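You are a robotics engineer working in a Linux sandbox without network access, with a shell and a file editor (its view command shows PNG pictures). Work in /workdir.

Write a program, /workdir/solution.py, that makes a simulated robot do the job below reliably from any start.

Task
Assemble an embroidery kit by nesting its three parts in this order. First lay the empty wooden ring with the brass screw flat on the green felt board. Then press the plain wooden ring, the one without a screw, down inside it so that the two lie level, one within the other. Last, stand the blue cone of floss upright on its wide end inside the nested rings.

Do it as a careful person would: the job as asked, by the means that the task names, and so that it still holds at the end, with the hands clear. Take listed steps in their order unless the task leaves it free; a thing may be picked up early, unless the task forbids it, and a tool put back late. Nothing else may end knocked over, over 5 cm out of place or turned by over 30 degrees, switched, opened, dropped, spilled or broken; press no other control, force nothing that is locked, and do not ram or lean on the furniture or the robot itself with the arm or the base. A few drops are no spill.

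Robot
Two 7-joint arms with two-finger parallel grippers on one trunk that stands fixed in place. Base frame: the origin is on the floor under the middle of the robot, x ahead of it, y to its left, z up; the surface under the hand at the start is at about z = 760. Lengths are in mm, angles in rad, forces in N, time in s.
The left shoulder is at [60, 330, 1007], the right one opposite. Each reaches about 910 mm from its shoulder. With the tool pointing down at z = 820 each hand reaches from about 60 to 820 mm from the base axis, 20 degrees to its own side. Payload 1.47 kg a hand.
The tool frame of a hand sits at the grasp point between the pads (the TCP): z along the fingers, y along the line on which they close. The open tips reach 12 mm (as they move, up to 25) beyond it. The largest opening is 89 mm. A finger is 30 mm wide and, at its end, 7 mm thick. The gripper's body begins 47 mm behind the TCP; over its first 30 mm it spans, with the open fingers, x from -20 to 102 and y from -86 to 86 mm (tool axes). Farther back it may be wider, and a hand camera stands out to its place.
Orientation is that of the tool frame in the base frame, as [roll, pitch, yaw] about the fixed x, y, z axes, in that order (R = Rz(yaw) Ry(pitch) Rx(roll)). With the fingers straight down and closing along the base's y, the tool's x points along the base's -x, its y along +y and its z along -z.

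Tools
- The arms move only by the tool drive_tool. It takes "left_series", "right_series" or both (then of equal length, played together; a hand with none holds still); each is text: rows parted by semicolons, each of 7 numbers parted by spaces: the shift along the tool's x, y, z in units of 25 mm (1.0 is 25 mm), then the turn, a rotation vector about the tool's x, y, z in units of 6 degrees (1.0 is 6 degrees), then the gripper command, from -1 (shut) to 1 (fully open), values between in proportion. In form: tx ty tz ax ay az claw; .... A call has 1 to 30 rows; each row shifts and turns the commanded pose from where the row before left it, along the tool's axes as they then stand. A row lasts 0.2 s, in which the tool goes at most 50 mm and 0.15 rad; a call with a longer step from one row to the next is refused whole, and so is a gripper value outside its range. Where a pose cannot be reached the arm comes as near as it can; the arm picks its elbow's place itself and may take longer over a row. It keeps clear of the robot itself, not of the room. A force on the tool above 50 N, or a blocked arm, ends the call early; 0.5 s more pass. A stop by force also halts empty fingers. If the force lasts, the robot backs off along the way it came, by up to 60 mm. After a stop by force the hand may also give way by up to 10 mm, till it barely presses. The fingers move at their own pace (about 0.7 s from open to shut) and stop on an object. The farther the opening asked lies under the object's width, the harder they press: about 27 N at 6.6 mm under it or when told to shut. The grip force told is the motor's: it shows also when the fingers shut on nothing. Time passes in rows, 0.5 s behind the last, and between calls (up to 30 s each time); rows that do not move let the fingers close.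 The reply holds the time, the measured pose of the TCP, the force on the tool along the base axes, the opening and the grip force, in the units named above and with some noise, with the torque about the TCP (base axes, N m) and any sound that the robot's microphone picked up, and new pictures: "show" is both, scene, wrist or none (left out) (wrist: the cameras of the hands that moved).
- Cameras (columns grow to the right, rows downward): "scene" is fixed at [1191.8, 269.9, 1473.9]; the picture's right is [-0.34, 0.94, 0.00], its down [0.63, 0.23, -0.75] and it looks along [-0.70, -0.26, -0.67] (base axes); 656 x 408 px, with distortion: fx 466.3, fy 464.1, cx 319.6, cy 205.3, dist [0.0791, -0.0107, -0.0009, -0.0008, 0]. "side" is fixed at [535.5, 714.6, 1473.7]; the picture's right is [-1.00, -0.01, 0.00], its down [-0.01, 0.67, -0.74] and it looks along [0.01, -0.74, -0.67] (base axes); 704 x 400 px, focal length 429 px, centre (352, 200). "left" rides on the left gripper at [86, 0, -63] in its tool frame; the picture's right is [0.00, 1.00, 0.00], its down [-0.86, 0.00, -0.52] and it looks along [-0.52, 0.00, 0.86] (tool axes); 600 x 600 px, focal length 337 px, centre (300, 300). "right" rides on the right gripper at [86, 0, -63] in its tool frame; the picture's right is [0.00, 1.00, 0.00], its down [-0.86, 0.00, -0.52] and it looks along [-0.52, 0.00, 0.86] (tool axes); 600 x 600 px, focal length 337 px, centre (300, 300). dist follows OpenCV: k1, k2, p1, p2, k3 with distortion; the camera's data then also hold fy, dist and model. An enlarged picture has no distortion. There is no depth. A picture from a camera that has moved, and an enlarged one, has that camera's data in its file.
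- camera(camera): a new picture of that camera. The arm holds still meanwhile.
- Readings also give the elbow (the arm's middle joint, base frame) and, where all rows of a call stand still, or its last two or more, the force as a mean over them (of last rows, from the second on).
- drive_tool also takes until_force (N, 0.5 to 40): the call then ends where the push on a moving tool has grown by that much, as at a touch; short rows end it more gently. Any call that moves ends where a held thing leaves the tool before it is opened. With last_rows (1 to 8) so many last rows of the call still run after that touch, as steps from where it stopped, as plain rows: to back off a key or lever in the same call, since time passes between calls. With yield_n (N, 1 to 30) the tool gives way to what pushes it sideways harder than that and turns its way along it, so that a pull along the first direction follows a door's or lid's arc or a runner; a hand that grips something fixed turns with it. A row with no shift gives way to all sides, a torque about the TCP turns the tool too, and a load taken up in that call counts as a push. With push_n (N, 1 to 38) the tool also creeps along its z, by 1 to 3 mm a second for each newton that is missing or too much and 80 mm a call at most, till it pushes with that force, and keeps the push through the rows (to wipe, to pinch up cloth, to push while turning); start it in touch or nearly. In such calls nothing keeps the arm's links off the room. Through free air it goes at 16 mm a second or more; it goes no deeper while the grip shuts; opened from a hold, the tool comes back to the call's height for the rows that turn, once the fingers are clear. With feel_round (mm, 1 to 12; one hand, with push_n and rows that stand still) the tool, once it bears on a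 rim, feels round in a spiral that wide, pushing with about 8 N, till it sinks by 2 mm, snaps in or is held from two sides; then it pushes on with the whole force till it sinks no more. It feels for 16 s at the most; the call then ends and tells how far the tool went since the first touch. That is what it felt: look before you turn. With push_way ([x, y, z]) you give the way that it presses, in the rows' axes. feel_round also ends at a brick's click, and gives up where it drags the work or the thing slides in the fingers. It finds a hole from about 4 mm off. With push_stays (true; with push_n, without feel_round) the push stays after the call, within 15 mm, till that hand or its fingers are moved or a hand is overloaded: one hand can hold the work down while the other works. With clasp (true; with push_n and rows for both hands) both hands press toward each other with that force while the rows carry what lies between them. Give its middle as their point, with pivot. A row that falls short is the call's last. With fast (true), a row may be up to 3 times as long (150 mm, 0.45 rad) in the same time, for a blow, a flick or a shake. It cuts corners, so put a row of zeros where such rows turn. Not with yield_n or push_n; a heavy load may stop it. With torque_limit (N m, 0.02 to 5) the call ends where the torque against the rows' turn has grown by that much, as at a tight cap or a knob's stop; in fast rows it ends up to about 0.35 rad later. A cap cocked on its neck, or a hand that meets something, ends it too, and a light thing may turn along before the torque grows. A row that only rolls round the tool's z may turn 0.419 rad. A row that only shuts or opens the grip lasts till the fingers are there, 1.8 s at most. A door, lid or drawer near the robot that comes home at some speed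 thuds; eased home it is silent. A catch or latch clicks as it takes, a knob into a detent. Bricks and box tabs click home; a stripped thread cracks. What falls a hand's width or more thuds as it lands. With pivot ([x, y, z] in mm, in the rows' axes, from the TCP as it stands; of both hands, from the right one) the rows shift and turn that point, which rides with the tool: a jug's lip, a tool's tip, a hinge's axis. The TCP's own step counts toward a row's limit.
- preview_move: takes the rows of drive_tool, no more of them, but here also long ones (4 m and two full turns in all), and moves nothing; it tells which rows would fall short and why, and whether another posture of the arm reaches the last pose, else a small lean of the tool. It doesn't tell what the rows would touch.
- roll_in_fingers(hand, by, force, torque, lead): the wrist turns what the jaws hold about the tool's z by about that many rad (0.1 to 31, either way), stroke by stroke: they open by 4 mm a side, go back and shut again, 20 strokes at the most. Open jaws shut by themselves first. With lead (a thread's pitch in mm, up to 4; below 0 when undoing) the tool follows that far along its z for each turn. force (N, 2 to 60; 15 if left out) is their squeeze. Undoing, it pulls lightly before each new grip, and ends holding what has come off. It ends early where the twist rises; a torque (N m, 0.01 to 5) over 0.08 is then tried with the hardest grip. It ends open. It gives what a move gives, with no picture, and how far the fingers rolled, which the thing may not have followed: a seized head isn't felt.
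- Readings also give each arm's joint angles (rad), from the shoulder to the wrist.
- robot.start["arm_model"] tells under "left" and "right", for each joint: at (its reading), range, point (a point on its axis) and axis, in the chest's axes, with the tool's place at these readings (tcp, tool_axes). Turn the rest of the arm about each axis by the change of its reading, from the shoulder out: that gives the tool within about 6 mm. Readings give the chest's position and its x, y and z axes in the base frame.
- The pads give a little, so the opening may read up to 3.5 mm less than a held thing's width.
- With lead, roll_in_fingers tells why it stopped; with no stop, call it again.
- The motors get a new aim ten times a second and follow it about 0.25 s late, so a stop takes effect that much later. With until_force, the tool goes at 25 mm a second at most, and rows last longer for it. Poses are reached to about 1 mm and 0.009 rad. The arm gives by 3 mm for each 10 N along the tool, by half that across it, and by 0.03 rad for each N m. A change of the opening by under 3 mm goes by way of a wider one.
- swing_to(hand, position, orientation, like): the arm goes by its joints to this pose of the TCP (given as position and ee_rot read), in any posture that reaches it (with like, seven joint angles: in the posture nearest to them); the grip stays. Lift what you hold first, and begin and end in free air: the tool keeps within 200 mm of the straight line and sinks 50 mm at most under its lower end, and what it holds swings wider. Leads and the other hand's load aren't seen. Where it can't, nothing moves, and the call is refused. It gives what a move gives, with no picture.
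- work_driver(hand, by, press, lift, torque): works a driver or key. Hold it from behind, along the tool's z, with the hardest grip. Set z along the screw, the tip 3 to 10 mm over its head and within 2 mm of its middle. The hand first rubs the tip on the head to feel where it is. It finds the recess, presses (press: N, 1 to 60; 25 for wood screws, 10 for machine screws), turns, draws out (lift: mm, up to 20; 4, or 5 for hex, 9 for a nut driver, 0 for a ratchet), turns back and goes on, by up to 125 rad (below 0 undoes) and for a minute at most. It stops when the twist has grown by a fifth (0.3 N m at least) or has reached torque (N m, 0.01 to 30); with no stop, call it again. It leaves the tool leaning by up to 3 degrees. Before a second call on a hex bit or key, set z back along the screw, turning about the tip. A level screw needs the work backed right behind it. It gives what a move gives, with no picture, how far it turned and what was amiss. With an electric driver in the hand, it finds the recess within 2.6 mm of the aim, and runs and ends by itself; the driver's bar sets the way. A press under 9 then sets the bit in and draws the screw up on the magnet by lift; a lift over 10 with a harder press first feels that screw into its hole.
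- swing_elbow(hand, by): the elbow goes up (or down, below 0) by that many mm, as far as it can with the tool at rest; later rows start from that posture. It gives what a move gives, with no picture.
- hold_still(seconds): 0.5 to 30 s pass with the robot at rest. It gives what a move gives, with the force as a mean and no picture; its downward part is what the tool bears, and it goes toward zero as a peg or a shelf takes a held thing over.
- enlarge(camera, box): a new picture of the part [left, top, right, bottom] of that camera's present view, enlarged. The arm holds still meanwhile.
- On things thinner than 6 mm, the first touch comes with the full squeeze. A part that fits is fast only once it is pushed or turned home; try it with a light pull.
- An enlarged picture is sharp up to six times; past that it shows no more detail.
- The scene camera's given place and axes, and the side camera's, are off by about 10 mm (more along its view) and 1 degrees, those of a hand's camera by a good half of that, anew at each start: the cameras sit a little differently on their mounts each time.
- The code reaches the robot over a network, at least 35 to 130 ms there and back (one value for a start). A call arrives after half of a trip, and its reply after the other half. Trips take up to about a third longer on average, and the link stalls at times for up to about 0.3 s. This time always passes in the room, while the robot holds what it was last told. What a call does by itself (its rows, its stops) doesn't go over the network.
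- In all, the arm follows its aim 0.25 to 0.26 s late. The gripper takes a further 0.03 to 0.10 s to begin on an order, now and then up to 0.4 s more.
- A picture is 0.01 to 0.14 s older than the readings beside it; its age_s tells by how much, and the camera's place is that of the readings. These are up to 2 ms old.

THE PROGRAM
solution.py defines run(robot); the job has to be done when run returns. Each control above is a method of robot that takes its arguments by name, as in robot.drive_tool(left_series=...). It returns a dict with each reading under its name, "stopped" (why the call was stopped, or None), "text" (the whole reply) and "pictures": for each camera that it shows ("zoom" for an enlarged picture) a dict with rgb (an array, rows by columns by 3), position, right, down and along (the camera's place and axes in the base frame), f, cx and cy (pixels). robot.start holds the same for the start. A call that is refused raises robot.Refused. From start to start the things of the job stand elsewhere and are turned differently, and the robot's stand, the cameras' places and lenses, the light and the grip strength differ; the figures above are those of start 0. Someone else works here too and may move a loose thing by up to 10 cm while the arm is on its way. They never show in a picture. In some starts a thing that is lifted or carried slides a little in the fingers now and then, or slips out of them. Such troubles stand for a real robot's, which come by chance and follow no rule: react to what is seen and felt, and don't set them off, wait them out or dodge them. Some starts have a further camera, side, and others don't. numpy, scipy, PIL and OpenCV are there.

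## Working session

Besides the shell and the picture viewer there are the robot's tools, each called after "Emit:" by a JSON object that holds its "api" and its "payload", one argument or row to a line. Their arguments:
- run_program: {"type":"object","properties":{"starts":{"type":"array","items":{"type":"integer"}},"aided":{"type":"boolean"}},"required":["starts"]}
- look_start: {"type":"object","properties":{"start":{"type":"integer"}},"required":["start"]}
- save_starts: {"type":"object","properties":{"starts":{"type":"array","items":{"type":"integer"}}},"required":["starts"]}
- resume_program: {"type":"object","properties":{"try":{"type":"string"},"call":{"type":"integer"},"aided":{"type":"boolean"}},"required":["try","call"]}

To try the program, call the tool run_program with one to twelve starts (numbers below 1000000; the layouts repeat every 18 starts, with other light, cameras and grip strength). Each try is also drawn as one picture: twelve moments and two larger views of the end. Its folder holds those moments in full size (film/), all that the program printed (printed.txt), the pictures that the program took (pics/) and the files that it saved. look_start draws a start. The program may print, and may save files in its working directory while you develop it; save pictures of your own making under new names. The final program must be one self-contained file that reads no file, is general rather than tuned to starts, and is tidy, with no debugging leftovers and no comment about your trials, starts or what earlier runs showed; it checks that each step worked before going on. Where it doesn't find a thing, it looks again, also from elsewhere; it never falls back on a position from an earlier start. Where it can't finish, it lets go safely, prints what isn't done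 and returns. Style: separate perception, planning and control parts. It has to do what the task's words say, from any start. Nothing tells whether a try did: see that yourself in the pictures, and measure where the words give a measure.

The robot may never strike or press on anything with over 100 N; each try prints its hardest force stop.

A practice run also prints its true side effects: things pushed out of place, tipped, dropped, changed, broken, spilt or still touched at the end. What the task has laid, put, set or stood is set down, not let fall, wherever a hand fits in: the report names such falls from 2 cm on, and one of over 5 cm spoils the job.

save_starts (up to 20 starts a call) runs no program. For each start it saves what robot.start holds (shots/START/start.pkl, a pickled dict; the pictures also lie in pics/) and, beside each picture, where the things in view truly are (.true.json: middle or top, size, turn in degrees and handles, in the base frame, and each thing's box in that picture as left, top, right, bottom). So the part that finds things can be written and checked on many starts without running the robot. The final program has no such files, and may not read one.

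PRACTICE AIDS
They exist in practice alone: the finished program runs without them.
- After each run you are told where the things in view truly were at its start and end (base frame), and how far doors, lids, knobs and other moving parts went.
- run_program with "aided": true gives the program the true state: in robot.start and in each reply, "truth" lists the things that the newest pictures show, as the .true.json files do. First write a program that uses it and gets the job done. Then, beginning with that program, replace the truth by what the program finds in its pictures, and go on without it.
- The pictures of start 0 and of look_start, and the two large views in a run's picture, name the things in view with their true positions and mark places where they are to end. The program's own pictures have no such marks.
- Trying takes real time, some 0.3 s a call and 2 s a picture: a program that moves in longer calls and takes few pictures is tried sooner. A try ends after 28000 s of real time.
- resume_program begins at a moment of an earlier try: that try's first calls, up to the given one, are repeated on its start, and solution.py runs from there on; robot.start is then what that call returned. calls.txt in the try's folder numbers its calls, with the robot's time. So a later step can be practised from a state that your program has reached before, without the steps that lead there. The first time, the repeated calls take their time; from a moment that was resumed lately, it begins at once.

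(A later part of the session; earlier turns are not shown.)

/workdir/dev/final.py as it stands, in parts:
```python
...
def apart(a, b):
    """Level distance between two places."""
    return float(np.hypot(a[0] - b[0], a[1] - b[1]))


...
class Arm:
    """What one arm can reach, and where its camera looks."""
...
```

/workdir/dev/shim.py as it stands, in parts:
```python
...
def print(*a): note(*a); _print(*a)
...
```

```bash
cd /workdir/dev; cat p4_job.py; cat shim.py
```

```text
# ======================================================================================
# The job
# ======================================================================================

ATTEMPTS = 14
PRESS_FORCE = 10.0
CALIBRATION_VIEWS = [(0.0, 330, 0.1), (2.2, 250, -0.3), (1.1, 240, 0.15)]    # turn, distance, tilt
SWEEP = [(x, y) for x in (480.0, 700.0) for y in (0.0, 300.0, 580.0, -300.0, -580.0)]


class Job:
    def __init__(self, robot):
        self.robot = robot
        self.hands = {side: Hand(robot, side) for side in ("left", "right")}
        self.world = World()
        self.pressed = False
        self.rests = {}                     # where each thing last rested on the bare table
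        pictures = robot.start["pictures"]
        self.whites = {name: table_colour(picture) for name, picture in pictures.items()
                       if name not in self.hands}
        views = [hand.view(pictures[side]) for side, hand in self.hands.items()]
        views += [View(pictures[name], white) for name, white in self.whites.items()]
        self.leads = {thing: spot(thing, views, self.world)[:2] for thing in (BOARD, OUTER, INNER, CONE)}

    # ---- Looking ---------------------------------------------------------------------

    def nearest_hand(self, place):
        return min(self.hands.values(), key=lambda hand: apart(hand.arm.shoulder, place))

    def make_room(self, hand):
        for other in self.hands.values():
            if other is not hand:
                other.park(self.world.table)
        return hand

    def places_to_look(self, thing):
        """Where the thing may be: where it was last seen, then wherever new pictures suggest."""
        if thing in self.world.poses:
            yield self.world.poses[thing]
        while self.leads[thing]:
            yield self.leads[thing].pop(0)
        for hand in self.hands.values():
            hand.park(self.world.table)
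        views = [View(self.robot.camera(camera=name)["pictures"][name], white)
                 for name, white in self.whites.items()]
        yield from spot(thing, views, self.world)[:3]
        for place in SWEEP:
            hand = self.make_room(self.nearest_hand(place))
            view = hand.look_at(np.array(place), self.world.table, distance=340)
            yield from spot(thing, [view] if view else [], self.world)[:2]

    def sight_board(self, hand, place):
        """Views of the board from three sides, or None. The first hand also feels how high it lies."""
        world = self.world
        yaws = hand.arm.yaws(place, margin=0.6)
        first = np.clip(hand.aim[5], yaws[0], yaws[-1])
        way = 1 if first < yaws.mean() else -1
        sightings = []
        for turn, distance, tilt in CALIBRATION_VIEWS:
            if len(sightings) == 2 and all(each.mount is None for each in self.hands.values()):
                world.table = hand.feel_height(board_spot(hand.arm, place)) - BOARD.thickness
            view = hand.look_at(place, world.table, distance, first + way * turn, tilt)
            fit = view and find_board(view, world.table, calibrated=False)
            if fit is None:
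                return None
            sightings.append((view, fit))
            place = fit.pose
        return sightings

    def calibrate(self, hand):
        """Find how the hand's camera really sits."""
        for place in self.places_to_look(BOARD):
            for _ in range(2):
                sightings = self.sight_board(self.make_room(hand), place)
                if sightings is None:
                    break
                mount, place, misfit = solve_mount(sightings, self.world.table)
                if misfit < 0.7:
                    hand.mount, self.world.poses[BOARD] = mount, place
                    return
        raise Setback("the felt board is not to be seen")

    def survey(self, view, place):
        """Bring all that lies near the place up to date from a view of it."""
        world, found = self.world, find_all(view, self.world, place)
        for thing in (BOARD, OUTER, INNER, CONE):
            if thing in found:
                world.poses[thing] = found[thing]
                if thing is OUTER:
                    world.screw = find_screw(view, found[thing])
            elif thing in world.poses and apart(world.poses[thing], place) < 60:
                del world.poses[thing]

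    def locate(self, thing, target=None, hand=None):
        """Take a close look at the thing. Returns the hand that looked, fit to bring it to the target."""
        world, arms = self.world, [each.arm for each in self.hands.values()]
        for place in self.places_to_look(thing):
            for _ in range(3):
                looker = hand or self.hands[choose_arm(arms, thing, place, place if target is None else target)]
                if looker.mount is None:
                    self.calibrate(looker)
                view = self.make_room(looker).look_at(place, world.table)
                if view is None:
                    break
                self.survey(view, place)
                if thing not in world.poses:
                    break
                if apart(world.poses[thing], place) < 45:
                    self.leads[thing] = []
                    return looker
                place = world.poses[thing]
        raise Setback(f"the {thing.name} is not to be seen")

    # ---- What has been achieved ------------------------------------------------------

    def outer_is_laid(self):
        poses = self.world.poses
        return (OUTER in poses and BOARD in poses and slant(poses[OUTER]) < 0.04
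                and BOARD.margin(poses[BOARD], OUTER.circle(poses[OUTER], extra=OUTER.half_wall)).min() > 1)

    def inner_is_in(self):
        poses = self.world.poses
        return (OUTER in poses and INNER in poses and apart(poses[INNER], poses[OUTER]) < 3.5
                and poses[INNER][2] - poses[OUTER][2] < 3.5 and slant(poses[INNER]) < 0.05)

    def cone_is_stood(self):
        poses = self.world.poses
        return (INNER in poses and CONE in poses and slant(poses[CONE]) < 0.15
                and apart(poses[CONE], poses[INNER]) < INNER.radius - INNER.half_wall - CONE.radius - 6)

    def still_to_do(self):
        steps = [("lay the ring with the screw on the board", self.outer_is_laid(), self.lay_outer),
                 ("put the plain ring inside it", self.inner_is_in(), self.nest_inner),
                 ("press the plain ring level", self.inner_is_in() and self.pressed, self.press_inner),
                 ("stand the cone inside the rings", self.cone_is_stood(), self.stand_cone)]
        return [(name, action) for name, done, action in steps if not done]

    # ---- Handling --------------------------------------------------------------------

    def plan(self, hand, thing, target):
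        options = transfers(hand.arm, thing, target, hand.aim[5], self.world)
        return next((option for option in itertools.islice(options, 0, 150, 3)
                     if hand.reaches(option.path(self.world.table))), None)

    def check_grip(self, hand, view):
        """Measure how the load sits in the fingers."""
        guess = hand.grip.thing(hand.pose)
        if hand.load is CONE:
            pose = fit_held_cone(view, guess, hand.pose)
        else:
            other = self.world.poses.get(OUTER)
            hidden = view.hidden if other is None else view.hiding(OUTER, other)
            pinch = hand.pose[:3] + tool_axes(hand.pose)[:, 2] * (tip_reach(hand.opening) - 2)
            pose = fit_held_ring(view, hand.load, guess, pinch, hidden)
        if pose is None:
            raise Setback(f"the {hand.load.name} is not where the fingers should hold it")
        hand.grip = Grip.between(hand.pose, pose)
        return pose

    def pick_ring(self, hand, ring, pick):
        world = self.world
        side = np.sign(wrap(bearing(pick[:3] - world.poses[ring][:3]) - pick[5]))
        hand.claw = 2 * RING_OPENING / FULL_OPENING - 1
        hand.move(above(pick, world.table))
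        hand.move(shifted(pick, 32 * UP), CARRY_STEP)
        view, other = hand.view(), OUTER if ring is INNER else INNER
        hidden = view.hiding(other, world.poses[other]) if other in world.poses else None
        fit = fit_edges(view, ring, world.poses[ring], [10, 10, 4, 0.03, 0.03, 0], hidden=hidden)
        if not fit.holds(40, 0.5) or apart(fit.pose, world.poses[ring]) > 6:
            raise Setback(f"the {ring.name} is no longer where it was")
        pose = resting(ring, fit.pose, world)
        pick = ring_pinch(ring, pose, pick[5], side, world)[0]
        hand.move(shifted(pick, 14 * UP), CLOSE_STEP)
        if hand.lower(hand.aim[2] - pick[2]) and hand.pose[2] > pick[2] + 1.5:
            raise Setback(f"the fingers met something on their way to the {ring.name}")
        hand.open_to(0.0)
        if not 3.0 < hand.opening < (20.0 if ring is OUTER else 9.0):
            raise Setback(f"the fingers did not shut on the wall of the {ring.name}")
        return pose

    def pick_cone(self, hand, pick):
        world = self.world
        hand.move(above(pick, world.table))
        found = find_cone(hand.view(), world)
        if found is None or apart(found[1], world.poses[CONE]) > 12:
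            raise Setback("the blue cone is no longer where it was")
        pick = shifted(pick, (found[1] - world.poses[CONE])[:3] * [1, 1, 0])
        hand.move(pick + [0, 0, hand.aim[2] - pick[2], 0, 0, 0], CLOSE_STEP)
        if hand.lower(hand.aim[2] - pick[2]) and hand.pose[2] > pick[2] + 6:
            raise Setback("the fingers met something on their way to the blue cone")
        hand.open_to(0.0)
        if not 26.0 < hand.opening < 54.0:
            raise Setback("the fingers did not shut on the blue cone")
        return found[1]

    def carry(self, hand, thing, transfer):
        """Pick the thing up and bring it over the place where it is to land."""
        world = self.world
        if thing is CONE:
            pose = self.pick_cone(hand, transfer.pick)
        else:
            pose = self.pick_ring(hand, thing, transfer.pick)
        hand.load, hand.grip = thing, Grip.between(hand.pose, pose)
        self.rests[thing] = (world.poses.pop(thing), hand.aim[5])
        hand.move(at_height(hand.aim, transfer.route[0][2]), CLOSE_STEP)
        self.check_grip(hand, hand.view())
        for tool in transfer.route[1:]:
            hand.move(tool, CARRY_STEP)

    def set_down(self, hand, place, yaw):
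        """Lower the load, upright, until it rests at the place, and let go."""
        world, thing = self.world, hand.load
        tool = hand.grip.tool(np.r_[place[:2], world.ground(place[:3]) + underside(thing)], yaw)
        hand.move(at_height(tool, max(hand.aim[2], tool[2] + 22)), CARRY_STEP)
        hand.move(shifted(tool, 16 * UP), CLOSE_STEP)
        if not hand.lower(24):
            hand.lower(12)
        self.let_go(hand, FULL_OPENING if thing is CONE else hand.opening + 12)

    def let_go(self, hand, opening):
        self.world.poses[hand.load] = hand.grip.thing(hand.pose)
        hand.open_to(opening)
        hand.rise(self.world.table)

    def fetch(self, thing, goal):
        """Bring the thing over the goal's middle. Returns the hand that holds it."""
        world = self.world
        hand = self.locate(thing, world.poses[goal])
        if goal not in world.poses:
            raise Setback(f"the {goal.name} is no longer where it was")
        transfer = self.plan(hand, thing, np.r_[world.poses[goal][:2], world.felt])
        if transfer is None:
            raise Setback(f"the {thing.name} cannot be brought to the {goal.name}")
        self.carry(hand, thing, transfer)
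        return hand

    # ---- The steps -------------------------------------------------------------------

    def lay_outer(self):
        world = self.world
        if CONE not in world.poses:
            self.locate(CONE, world.poses[BOARD])
        hand = self.fetch(OUTER, BOARD)
        view = hand.view()
        held = self.check_grip(hand, view)
        board = find_board(view, world.table, hidden=view.hiding(OUTER, held))
        if board is None:
            raise Setback("the felt board is no longer where it was")
        world.poses[BOARD] = board.pose
        self.set_down(hand, board.pose, hand.aim[5])
        self.locate(OUTER, hand=hand)

    def nest_inner(self):
        world = self.world
        self.pressed = False
        hand = self.fetch(INNER, OUTER)
        for _ in range(4):
            if self.try_insertion(hand):
                hand.nudge(0.6 * UP)
                self.let_go(hand, hand.opening + 6)
                self.locate(INNER, hand=hand)
                return
        raise Setback("the plain ring does not go in")

    def try_insertion(self, hand):
        """Line the held ring up with the other in one picture and lower it. True once it is in."""
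        world, yaw = self.world, hand.aim[5]
        rim = world.felt + 2 * OUTER.half_height
        hand.move(at_height(hand.aim, max(hand.aim[2], rim + 35)), CLOSE_STEP)
        hand.move(hand.grip.tool(np.r_[world.poses[OUTER][:2], rim + 30], yaw), CLOSE_STEP)
        view = hand.view()
        held = self.check_grip(hand, view)
        expected = world.poses[OUTER]
        fit = fit_edges(view, OUTER, world.laid_flat(OUTER, expected), FLAT, (14, 8, 4, 3),
                        view.hiding(INNER, held))
        if not fit.holds(50, 0.6):
            raise Setback("the ring with the screw is no longer where it was")
        world.poses[OUTER] = outer = fit.pose
        if apart(outer, held) > 6 or slant(held) > 0.04:
            return False
        mouth = outer[:3] + (OUTER.half_height + INNER.half_height) * UP
        hand.move(hand.grip.tool(mouth + 3 * UP, yaw), CLOSE_STEP)
        for _ in range(3):
            miss = (mouth - hand.grip.thing(hand.pose)[:3]) * [1, 1, 0]
            if np.linalg.norm(miss) < 0.45:
                break
            hand.nudge(0.8 * miss)
        hand.lower(13)
        expected = hand.grip.thing(hand.pose)
        view = hand.view()
        fit = fit_edges(view, INNER, expected, LOOSE, (14, 8, 4, 3), view.hiding(OUTER, outer))
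        highest = INNER.circle(fit.pose)[:, 2].max()
        return fit.matched > 50 and highest < mouth[2] - 1.5 and apart(fit.pose, outer) < 3.5

    def press_inner(self):
        """Press the plain ring down at three places round its rim, feeling that it ends level."""
        world = self.world
        hand = self.locate(INNER)
        if not self.inner_is_in():
            return
        pose, yaw = world.poses[INNER], hand.aim[5]
        level = world.felt + 2 * OUTER.half_height + tip_reach(0.0)
        hand.open_to(0.0)
        heights = []
        for point in INNER.circle(pose, np.array([-2.0, 0.0, 2.0]), extra=1.0):
            tool = at_height(make_pose(point, yaw), level + 16)
            hand.move(tool, CARRY_STEP)
            hand.lower(20, PRESS_FORCE)
            heights.append(hand.pose[2] - level)
            hand.move(tool, CLOSE_STEP)
        self.pressed = max(np.abs(heights)) < 2.5 and np.ptp(heights) < 1.5
        self.locate(INNER, hand=hand)

    def stand_cone(self):
        world = self.world
        hand = self.fetch(CONE, INNER)
        self.check_grip(hand, hand.view())
        self.set_down(hand, world.poses[INNER], hand.aim[5])
        self.locate(CONE, hand=hand)

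    def make_safe(self):
        """Put back whatever is held, and raise the hands."""
        for hand in self.hands.values():
            if hand.load is not None and hand.opening > 2.0:
                self.set_down(hand, *self.rests[hand.load])
            elif hand.load is not None:
                self.leads[hand.load] = [hand.grip.thing(hand.pose)]
                hand.open_to(RING_OPENING)
            elif hand.claw == -1.0:
                hand.open_to(min(hand.opening + 14, FULL_OPENING))
            hand.rise(self.world.table)

    def assemble(self):
        for _ in range(ATTEMPTS):
            try:
                self.make_safe()
                if BOARD not in self.world.poses:
                    self.locate(BOARD)
                steps = self.still_to_do()
                if not steps:
                    break
                steps[0][1]()
            except (Setback, self.robot.Refused) as setback:
                print(f"Setback: {setback}")
        self.make_safe()
        for hand in self.hands.values():
            hand.park(self.world.table)


def resting(ring, pose, world):
    """A ring's pose, set flat on the ground if that is how it lies."""
    flat = world.laid_flat(ring, pose)
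    return flat if slant(pose) < 0.03 and abs(pose[2] - flat[2]) < 4 else pose


def run(robot):
    job = Job(robot)
    job.assemble()
    left = [name for name, _ in job.still_to_do()]
    print("Not done: " + "; ".join(left) if left else "The kit is assembled.")


# ---- development shim (not part of the final program) ----
import pickle as _pickle, time as _time, traceback as _tb
np.set_printoptions(precision=2, suppress=True, linewidth=200)
_run = run
_LOG, _TEXT = [], []
def note(*a):
    _TEXT.append('[%d] ' % len(_LOG) + ' '.join(str(x) for x in a))
class _Rec:
    def __init__(s, robot): s.r = robot; s.start = robot.start; s.Refused = robot.Refused; s.truth = None
    def __getattr__(s, name):
        def call(**kw):
            try: r = getattr(s.r, name)(**kw)
            except s.Refused as e:
                _LOG.append((name, kw, ('refused', str(e)))); note('REFUSED', name, e); raise
            _LOG.append((name, kw, r))
            if r.get('truth'): s.truth = r['truth']
            if name == 'preview_move' and 'fall short' in r['text']: note('  preview', r['text'][:170])
            if r.get('stopped') and 'as much as was asked' not in r['stopped']: note('STOPPED', r['stopped'][:200])
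            return r
        return call
def _wrap(owner, name, show):
    f = owner[name] if isinstance(owner, dict) else getattr(owner, name)
    def g(*a, **k):
        r = f(*a, **k); t = show(a, r)
        if t: note(name, *t)
        return r
    if isinstance(owner, dict): owner[name] = g
    else: setattr(owner, name, g)
_NAMES = {'felt bead board': 'B', 'outer ring': 'O', 'inner hoop ring': 'I', 'floss cone': 'C'}
def _truth(job):
    return {_NAMES[t['name']]: [int(v) for v in t.get('top', t.get('centre'))] + ([t['tilt']] if t.get('tilt') else []) for t in (job.robot.truth or []) if t['name'] in _NAMES and not (t['name'] == 'floss cone' and t['centre'][1] < -380)}
def _p(p): return '(%.1f %.1f %.1f s%.3f)' % (*p[:3], slant(p))
_wrap(globals(), 'solve_mount', lambda a, r: (r[0][:3], np.degrees(r[0][3:]), 'board', r[1], 'misfit %.2f' % r[2], [s[1].matched for s in a[0]]))
_wrap(Job, 'survey', lambda a, r: ([t.name[:5] + _p(p) for t, p in a[0].world.poses.items()], 'screw', a[0].world.screw and round(np.degrees(a[0].world.screw)), _truth(a[0])))
_wrap(Job, 'plan', lambda a, r: (a[1].side, a[2].name, r and (r.pick, len(r.route), r.place)))
_wrap(Job, 'check_grip', lambda a, r: (_p(r), 'off', a[1].grip.offset, 'axis', a[1].grip.axis, 'gap', a[1].opening))
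_wrap(Job, 'try_insertion', lambda a, r: (r, 'outer', _p(a[0].world.poses[OUTER]), 'held', _p(a[1].grip.thing(a[1].pose)), _truth(a[0])))
_wrap(Hand, 'lower', lambda a, r: (a[0].side, r, a[0].pose[:3], 'tips %.1f' % (a[0].pose[2] - tip_reach(a[0].opening))))
_wrap(Hand, 'open_to', lambda a, r: a[1] == 0 and (a[0].side, a[0].opening))
_print = print
def print(*a): note(*a); _print(*a)
def run(robot):
    t0 = _time.process_time()
    try: _run(_Rec(robot))
    except Exception: print('CRASH', _tb.format_exc()[-1500:])
    note('cpu %.0f' % (_time.process_time() - t0))
    if type(robot).__name__ != 'Replay':
        _pickle.dump((robot.start, _LOG), open('log.pkl', 'wb'))
        open('notes.txt', 'w').write('\n'.join(_TEXT) + '\n')
ATTEMPTS = 6
```

```bash
cd /workdir; ls; ls runs; ls runs/009_start6; cat runs/009_start6/notes.txt | cut -c1-260; cat dev/sheet.py; cat dev/t_survey.py
```

```text
__pycache__
dev
pics
runs
shots
solution.py
start0
002_start0
003_start1
005_start1
006_start0
007_start0
008_start0
008_start8
009_start0
009_start15
009_start6
009_start8
calls.txt
film
film.png
log.pkl
notes.txt
pics
printed.txt
solution.py
[12] lower left True [523.8  63.  792.3] tips 767.9
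[16] solve_mount [12.02 -3.46 16.89] [ 0.15  0.15 -0.33] board [555.56  31.43 759.9    0.     0.     1.55] misfit 0.13 [160, 142, 149]
[19] survey ['felt (555.8 31.6 759.9 s0.000)'] screw None {'B': [555, 32, 764], 'I': [483, -380, 765], 'O': [659, 288, 760], 'C': [764, 331, 808]}
[22] survey ['felt (555.8 31.6 759.9 s0.000)', 'ring (659.5 287.7 765.0 s0.005)', 'blue (765.2 330.6 759.9 s0.000)'] screw 4 {'B': [555, 32, 764], 'I': [483, -380, 765], 'O': [659, 288, 760], 'C': [764, 331, 808]}
[25] survey ['felt (555.8 31.6 759.9 s0.000)', 'ring (659.4 287.3 764.8 s0.006)', 'blue (759.1 337.0 777.3 s2.455)'] screw 246 {'B': [555, 32, 764], 'I': [483, -380, 765], 'O': [659, 288, 760], 'C': [764, 331, 808]}
[26] plan left ring with the screw (array([592.25, 297.07, 787.22,   0.  ,   0.  ,  -1.72]), 2, array([489.64,  46.67, 795.25,   0.  ,  -0.01,  -1.79]))
[31] lower left False [592.5 297.7 786.7] tips 761.5
[32] open_to left 5.5
[34] check_grip (659.2 286.6 801.2 s0.003) off [  0.61  68.13 -21.6 ] axis [-0.  0.  1.] gap 5.5
[35] STOPPED stopped in row 9 (left hand): the held thing left the tool; the commanded pose is now the measured one
[35] Setback: the ring with the screw has left the fingers
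[40] survey ['felt (555.3 30.8 759.9 s0.000)', 'blue (759.1 337.0 777.3 s2.455)', 'ring (637.9 251.9 765.1 s0.002)'] screw 248 {'B': [555, 32, 764], 'I': [483, -380, 765], 'O': [637, 252, 760], 'C': [764, 331, 808]}
[43] survey ['felt (555.3 30.8 759.9 s0.000)', 'blue (748.9 337.1 788.9 s2.109)', 'ring (637.4 251.8 764.7 s0.004)'] screw 250 {'B': [555, 32, 764], 'I': [483, -380, 765], 'O': [637, 252, 760], 'C': [764, 331, 808]}
[44] plan left ring with the screw (array([571.04, 265.79, 787.19,   0.  ,   0.  ,  -1.78]), 2, array([489.15,  46.  , 795.25,   0.  ,  -0.  ,  -1.79]))
[49] lower left False [570.6 266.5 785.8] tips 760.6
[50] open_to left 5.6
[52] check_grip (637.0 251.5 802.7 s0.003) off [  0.69  67.91 -20.94] axis [-0.01  0.    1.  ] gap 5.6
[54] check_grip (555.8 29.7 802.6 s0.013) off [  0.59  68.05 -21.1 ] axis [-0. -0.  1.] gap 5.6
[57] lower left True [490.9  46.3 793.9] tips 769.1
[62] survey ['felt (555.6 31.6 759.9 s0.000)', 'blue (748.9 337.1 788.9 s2.109)', 'ring (556.9 31.0 773.0 s0.001)'] screw 248 {'B': [555, 32, 764], 'I': [483, -380, 765], 'O': [556, 32, 768], 'C': [764, 331, 808]}
[72] solve_mount [ 8.38 -0.75 -1.09] [-0.19 -0.15 -0.36] board [554.83  31.14 759.9    0.     0.     1.56] misfit 0.10 [143, 156, 137]
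[75] survey ['felt (554.8 31.1 759.9 s0.000)', 'blue (748.9 337.1 788.9 s2.109)', 'ring (556.9 31.0 773.0 s0.001)', 'plain(482.5 -381.3 765.2 s0.003)'] screw 248 {'B': [555, 32, 764], 'I': [483, -380, 765], 'O': [556, 32, 768], 'C': [764, 331, 808]}
[76] plan right plain ring (array([ 421.35, -368.11,  790.6 ,    0.  ,    0.  ,   -1.78]), 2, array([496.25,  46.52, 798.25,   0.  ,  -0.  ,  -1.82]))
[81] lower right False [ 422.1 -368.1  789.7] tips 764.5
[82] open_to right 6.1
[84] check_grip (483.3 -382.3 802.2 s0.003) off [  0.77  62.78 -24.61] axis [0. 0. 1.] gap 6.1
[88] check_grip (555.7 30.4 807.0 s0.004) off [  1.32  62.24 -24.5 ] axis [0. 0. 1.] gap 6.1
[93] lower right True [495.8  46.3 802.6] tips 777.7
[94] try_insertion False outer (556.3 30.0 773.4 s0.002) held (555.8 29.6 778.1 s0.004) {'B': [555, 32, 764], 'I': [555, 31, 778], 'O': [556, 32, 768], 'C': [764, 331, 808]}
[97] check_grip (557.3 30.0 807.5 s0.002) off [  0.71  62.59 -25.12] axis [0.   0.01 1.  ] gap 6.1
[99] lower right True [497.5  47.1 803.1] tips 778.2
[100] try_insertion True outer (556.7 30.3 773.1 s0.003) held (558.1 30.8 778.5 s0.002) {'B': [555, 32, 764], 'I': [558, 32, 778], 'O': [557, 32, 768], 'C': [764, 331, 808]}
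[106] survey ['felt (554.8 31.1 759.9 s0.000)', 'blue (748.9 337.1 788.9 s2.109)', 'ring (556.2 30.6 773.5 s0.003)', 'plain(555.5 30.9 774.3 s0.007)'] screw 248 {'B': [555, 32, 764], 'I': [556, 32, 773], 'O': [556, 32, 768], 'C': [764, 331, 808]}
[110] survey ['felt (555.5 31.8 759.9 s0.000)', 'blue (748.9 337.1 788.9 s2.109)', 'ring (556.9 31.3 772.9 s0.000)', 'plain(556.3 31.5 773.8 s0.006)'] screw 248 {'B': [555, 32, 764], 'I': [556, 32, 773], 'O': [556, 32, 768], 'C': [764, 331, 808]}
[111] open_to left 0.0
[113] lower left False [531.7 -26.8 802.4] tips 778.0
[116] lower left False [620.8  31.3 802. ] tips 777.6
[119] lower left True [529.9  89.9 802.4] tips 778.0
[124] survey ['felt (555.7 31.8 759.9 s0.000)', 'blue (748.9 337.1 788.9 s2.109)', 'ring (557.3 31.1 773.0 s0.001)', 'plain(556.6 31.4 773.9 s0.006)'] screw 248 {'B': [555, 32, 764], 'I': [556, 31, 773], 'O': [557, 32, 768], 'C': [764, 331, 808]}
[127] survey ['felt (555.7 31.8 759.9 s0.000)', 'blue (765.0 331.2 759.9 s0.000)', 'ring (557.3 31.1 773.0 s0.001)', 'plain(556.6 31.4 773.9 s0.006)'] screw 248 {'B': [555, 32, 764], 'I': [556, 31, 773], 'O': [557, 32, 768], 'C': [764, 331, 808]}
[128] plan left blue cone (array([765.04, 331.24, 823.9 ,   0.  ,  -0.3 ,  -0.52]), 2, array([556.59,  31.35, 831.9 ,  -0.  ,  -0.3 ,  -1.01]))
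[132] lower left False [764.6 331.  824.7] tips 812.2
[133] open_to left 40.7
[135] check_grip (765.0 331.6 793.9 s0.000) off [-20.12   0.62 -62.91] axis [0.3  0.   0.96] gap 40.7
[137] check_grip (557.6 32.5 795.2 s0.005) off [-20.97   0.67 -61.71] axis [0.3  0.   0.95] gap 40.7
[140] lower left True [557.2  28.9 832.9] tips 809.2
[145] survey ['felt (555.9 31.9 759.9 s0.000)', 'ring (557.7 31.2 773.2 s0.008)', 'plain(556.4 31.6 774.3 s0.012)', 'blue (557.7 30.7 767.9 s0.000)'] screw 288 {'B': [555, 32, 764], 'I': [556, 31, 773], 'O': [557, 32, 768], 'C': [557, 29, 816]}
[146] The kit is assembled.
[146] cpu 57
import sys,pickle,numpy as np,cv2
from PIL import Image
start,log=pickle.load(open(sys.argv[1]+'/log.pkl','rb'))
ims=[]
for k in map(int,sys.argv[2:]):
    n,kw,r=log[k]; p=list(r['pictures'].values())[0]
    im=np.zeros((600,600,3),np.uint8); a=p['rgb'][:600,:600]; im[:a.shape[0],:a.shape[1]]=a
    cv2.putText(im,str(k),(5,25),0,0.8,(255,0,0),2); ims.append(im)
while len(ims)%3 and len(ims)>3: ims.append(np.zeros_like(ims[0]))
Image.fromarray(np.vstack([np.hstack(ims[i:i+3]) for i in range(0,len(ims),3)])).save('/tmp/sheet.png')
import sys,pickle,time,re; from final import *
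np.set_printoptions(precision=2,suppress=True,linewidth=200)
N={'felt bead board':BOARD,'outer ring':OUTER,'inner hoop ring':INNER,'floss cone':CONE}
def views(run):
    start,log=pickle.load(open(run+'/log.pkl','rb')); last={}; S={'left':[],'right':[]}; out=[]
    for k,(n,kw,r) in enumerate(log):
        if n=='drive_tool' and isinstance(r,dict):
            for side in ('left','right'):
                if side+'_position' in r: last[side]=r
        if n=='camera' and kw['camera'] in last:
            side=kw['camera']; out.append((k,side,r,measured_pose(last[side],side),last[side][side+'_finger_gap']))
            if len(S[side])<3:
                v=View(r['pictures'][side],table_colour(start['pictures'][side])); v.hide_fingers(*out[-1][3:],12)
                f=find_board(v,760,False)
                if f: S[side].append((v,f))
    M={s:solve_mount(S[s],760) for s in S if S[s]}
    for s in M: print(s,M[s])
    for k,side,r,tool,gap in out:
        v=View(r['pictures'][side],table_colour(start['pictures'][side]),M[side][0]); v.hide_fingers(tool,gap,2.5)
        T={N[t['name']]:np.array(t.get('top',t.get('centre')),float)+[0,0,{BOARD:-4,OUTER:5,INNER:0,CONE:-48}[N[t['name']]]] for t in r.get('truth',[]) if t['name'] in N and not (t['name']=='floss cone' and t['centre'][1]<-380)}
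        yield k,side,v,tool,gap,T,M[side][1]
if __name__=='__main__':
  for run in sys.argv[1:]:
    for k,side,v,tool,gap,T,board in views(run):
        if gap<80: continue
        w=World(); w.poses[BOARD]=board; t0=time.time()
        F=find_all(v,w,v.ray_at(np.array([300,245.]),760))
        print(k,side,'%.1fs'%(time.time()-t0),' '.join('%s %s s%.3f'%(t.name[:5],p[:3]-T.get(t,0),slant(p)) for t,p in F.items()))
```

View /workdir/start0/pics/000_scene.png

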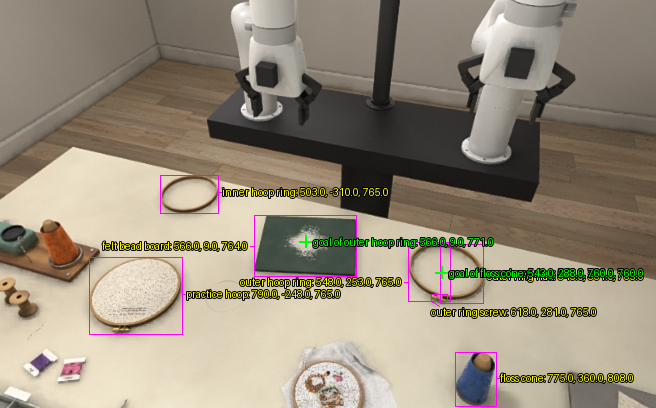

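```bash
cd /workdir/dev; cat > t_reach.py <<'E'
import pickle,json,glob,numpy as np
from final import *
for n in range(18):
    st=pickle.load(open(f'../shots/{n}/start.pkl','rb'))
    A={s:Arm(st,s) for s in('left','right')}
    T={}
    for f in glob.glob(f'../shots/{n}/**/*.true.json',recursive=True):
        d=json.load(open(f))
        for t in (d if isinstance(d,list) else d.get('things',d.get('truth'))):
            p=t.get('top',t.get('centre',t.get('middle')))
            if t['name']=='floss cone' and p[1]<-380: continue
            T[t['name']]=p
    s=''
    for k in('felt bead board','outer ring','inner hoop ring','floss cone'):
        p=T.get(k)
        s+=' | %s (%d,%d) L%d R%d'%(k[:5],p[0],p[1],apart(p,A['left'].shoulder),apart(p,A['right'].shoulder)) if p else ' | -'
    print(n,s)
print(A['left'].length,A['left'].wrist_back,A['left'].wrist_aside,A['left'].shoulder, set(T))
E
python3 t_reach.py; sed -n 1,60p ../runs/009_start8/notes.txt | cut -c1-220
```

```text
0  | felt  (566,9) L599 R609 | outer (543,288) L484 R784 | inner (503,-310) L778 R443 | floss (775,360) L715 R993
1  | felt  (464,-28) L539 R504 | outer (520,411) L467 R872 | inner (448,-283) L725 R390 | floss (726,358) L666 R957
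2  | felt  (425,13) L483 R500 | outer (423,284) L365 R713 | inner (447,-338) L771 R387 | floss (610,376) L551 R895
3  | felt  (447,-216) L669 R403 | outer (470,69) L486 R572 | inner (497,-490) L929 R465 | floss (663,313) L603 R881
4  | felt  (480,-46) L563 R506 | outer (512,249) L458 R734 | inner (474,-358) L802 R414 | floss (700,445) L649 R1004
5  | felt  (570,-20) L618 R596 | outer (396,179) L368 R610 | inner (403,-379) L787 R346 | floss (684,371) L625 R938
6  | felt  (555,32) L577 R613 | outer (659,288) L600 R860 | inner (483,-380) L826 R425 | floss (764,331) L703 R965
7  | felt  (529,-43) L599 R549 | outer (474,207) L431 R677 | inner (546,-300) L795 R486 | floss (727,271) L669 R897
8  | felt  (708,-92) L773 R690 | outer (472,285) L414 R740 | inner (456,-334) L772 R396 | floss (665,233) L612 R826
9  | felt  (507,-112) L628 R497 | outer (482,162) L454 R648 | inner (490,-458) L897 R448 | floss (670,308) L610 R882
10  | felt  (480,-29) L552 R516 | outer (516,315) L456 R790 | inner (530,-353) L829 R470 | floss (632,430) L580 R951
11  | felt  (451,-38) L536 R488 | outer (482,402) L428 R844 | inner (469,-331) L777 R409 | floss (701,394) L644 R967
12  | felt  (510,-58) L594 R525 | outer (595,203) L549 R755 | inner (435,-528) L936 R424 | floss (706,297) L646 R900
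13  | felt  (523,87) L522 R623 | outer (567,360) L507 R856 | inner (496,-158) L654 R468 | floss (774,432) L721 R1044
14  | felt  (620,-120) L718 R598 | outer (453,72) L470 R562 | inner (508,-483) L928 R473 | floss (753,250) L697 R903
15  | felt  (534,-57) L611 R546 | outer (495,233) L445 R711 | inner (495,-306) L770 R435 | floss (860,395) L802 R1079
16  | felt  (548,7) L585 R593 | outer (619,201) L573 R771 | inner (493,-386) L836 R436 | floss (780,401) L723 R1026
17  | felt  (504,-51) L585 R524 | outer (504,252) L450 R732 | inner (440,-381) L806 R383 | floss (579,338) L518 R845
648.722658158516 246.7837718489811 76.30809203030843 [  60.066  329.988 1007.   ] {'practice hoop', 'inner hoop ring', 'butter floss skein', 'outer ring screw', 'outer ring', 'outer ring half', 'linen cloth', 'felt bead board', 'outer hoop ring', 'floss cone'}
[12] lower right True [ 663.8 -112.7  792.5] tips 768.1
[16] solve_mount [-7.3  -3.35 -4.89] [ 0.1   0.51 -0.42] board [708.51 -92.56 760.1    0.     0.     1.64] misfit 0.16 [147, 142, 151]
[19] survey ['felt (708.2 -92.4 760.1 s0.000)'] screw None {'B': [708, -92, 764], 'I': [456, -334, 765], 'O': [472, 285, 760], 'C': [665, 233, 808]}
[29] solve_mount [-0.09  5.49 -6.9 ] [-0.15 -0.27 -0.34] board [707.88 -92.29 760.1    0.     0.     1.64] misfit 0.19 [160, 146, 149]
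[32] survey ['felt (707.9 -92.3 760.1 s0.000)', 'blue (665.5 231.9 760.1 s0.000)'] screw None {'B': [708, -92, 764], 'I': [456, -334, 765], 'O': [472, 285, 760], 'C': [665, 233, 808]}
[36] survey ['felt (707.9 -92.3 760.1 s0.000)', 'blue (665.5 231.9 760.1 s0.000)', 'ring (472.4 284.4 766.2 s0.002)'] screw 306 {'B': [708, -92, 764], 'I': [456, -334, 765], 'O': [472, 285, 760], 'C': [665, 233, 808]}
[37] plan right ring with the screw (array([422.14, 238.81, 788.54,   0.  ,   0.  ,  -3.98]), 2, array([ 655.93, -135.92,  795.45,    0.  ,   -0.  ,   -4.01]))
[40] Setback: the ring with the screw is no longer where it was
[44] survey ['felt (707.9 -92.3 760.1 s0.000)', 'blue (665.5 231.9 760.1 s0.000)', 'ring (546.7 321.2 764.8 s0.007)'] screw 290 {'B': [708, -92, 764], 'I': [456, -334, 765], 'O': [546, 322, 760], 'C': [665, 233, 808]}
[48] survey ['felt (707.9 -92.3 760.1 s0.000)', 'blue (665.5 231.9 760.1 s0.000)', 'ring (546.0 322.0 765.4 s0.002)'] screw 286 {'B': [708, -92, 764], 'I': [456, -334, 765], 'O': [546, 322, 760], 'C': [665, 233, 808]}
[49] plan left ring with the screw (array([479.8 , 337.05, 787.75,   0.  ,   0.  ,   1.35]), 3, array([645.21, -66.32, 795.45,   0.  ,   0.  ,   1.18]))
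[54] lower left False [479.6 337.4 787.1] tips 761.9
[55] open_to left 5.7
[57] check_grip (544.6 322.7 800.1 s0.019) off [  0.34 -66.94 -23.81] axis [-0.01  0.01  1.  ] gap 5.7
[60] check_grip (704.1 -92.7 799.6 s0.004) off [ -0.65 -66.03 -22.32] axis [-0.01  0.    1.  ] gap 5.7
[63] lower left True [646.3 -66.7 795.5] tips 770.7
[68] survey ['felt (707.3 -92.2 760.1 s0.000)', 'blue (665.5 231.9 760.1 s0.000)', 'ring (707.3 -92.7 773.7 s0.003)'] screw 276 {'B': [708, -92, 764], 'I': [456, -334, 765], 'O': [708, -93, 768], 'C': [665, 233, 808]}
[72] survey ['felt (707.3 -92.2 760.1 s0.000)', 'blue (665.5 231.9 760.1 s0.000)', 'ring (707.3 -92.7 773.7 s0.003)', 'plain(456.3 -334.6 766.0 s0.003)'] screw 276 {'B': [708, -92, 764], 'I': [456, -334, 765], 'O': [708,
[73] plan right plain ring (array([ 402.34, -366.34,  791.34,    0.  ,    0.  ,   -4.18]), 2, array([ 652.4 , -122.88,  798.45,    0.  ,   -0.  ,   -4.21]))
[78] lower right False [ 404.4 -366.1  790.5] tips 765.3
[79] open_to right 6.0
[81] check_grip (459.1 -335.1 801.3 s0.008) off [ -0.84 -62.89 -25.79] axis [-0. -0.  1.] gap 6.0
[85] check_grip (707.5 -93.5 809.1 s0.014) off [ -1.57 -62.21 -24.09] axis [ 0.   -0.01  1.  ] gap 6.0
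[90] lower right True [ 653.3 -121.4  802.9] tips 778.0
[91] try_insertion True outer (709.3 -93.5 773.7 s0.006) held (708.9 -93.0 779.4 s0.006) {'B': [708, -92, 764], 'I': [708, -92, 778], 'O': [708, -93, 768], 'C': [665, 233, 808]}
[97] survey ['felt (708.2 -92.4 760.1 s0.000)', 'blue (665.5 231.9 760.1 s0.000)', 'ring (707.9 -93.2 774.5 s0.010)', 'plain(707.5 -92.7 774.4 s0.011)'] screw 276 {'B': [708, -92, 764], 'I': [707, -92, 773], 'O': [708, -
[100] survey ['felt (708.4 -92.4 760.1 s0.000)', 'blue (665.5 231.9 760.1 s0.000)', 'ring (708.1 -93.2 774.6 s0.009)', 'plain(707.7 -92.8 774.5 s0.010)'] screw 276 {'B': [708, -92, 764], 'I': [707, -92, 773], 'O': [708, 
[101] open_to right 0.0
[103] lower right False [ 680.6 -149.9  802.2] tips 777.8
[105] Setback: the right hand did not arrive: out of reach
[107] Setback: the right hand did not arrive: out of reach
[108] Setback: the right hand did not arrive: out of reach
[109] CRASH Traceback (most recent call last):
  File "solution.py", line 1457, in run
    try: _run(_Rec(robot))
         ~~~~^^^^^^^^^^^^^
  File "solution.py", line 1409, in run
    job.assemble()
    ~~~~~~~~~~~~^^
  File "solution.py", line 1396, in assemble
    self.make_safe()
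    ~~~~~~~~~~~~~~^^
  File "solution.py", line 1382, in make_safe
    hand.rise(self.world.table)
    ~~~~~~~~~^^^^^^^^^^^^^^^^^^
  File "solution.py", line 1022, in rise
    self.move(above(self.aim, table), CARRY_STEP)
    ~~~~~~~~~^^^^^^^^^^^^^^^^^^^^^^^^^^^^^^^^^^^^
  File "solution.py", line 993, in move
    raise Setback(f"the {self.side} hand did not arrive: {stopped or 'out of reach'}")
<run_path>.Setback: the right hand did not arrive: out of reach

[109] cpu 47
```

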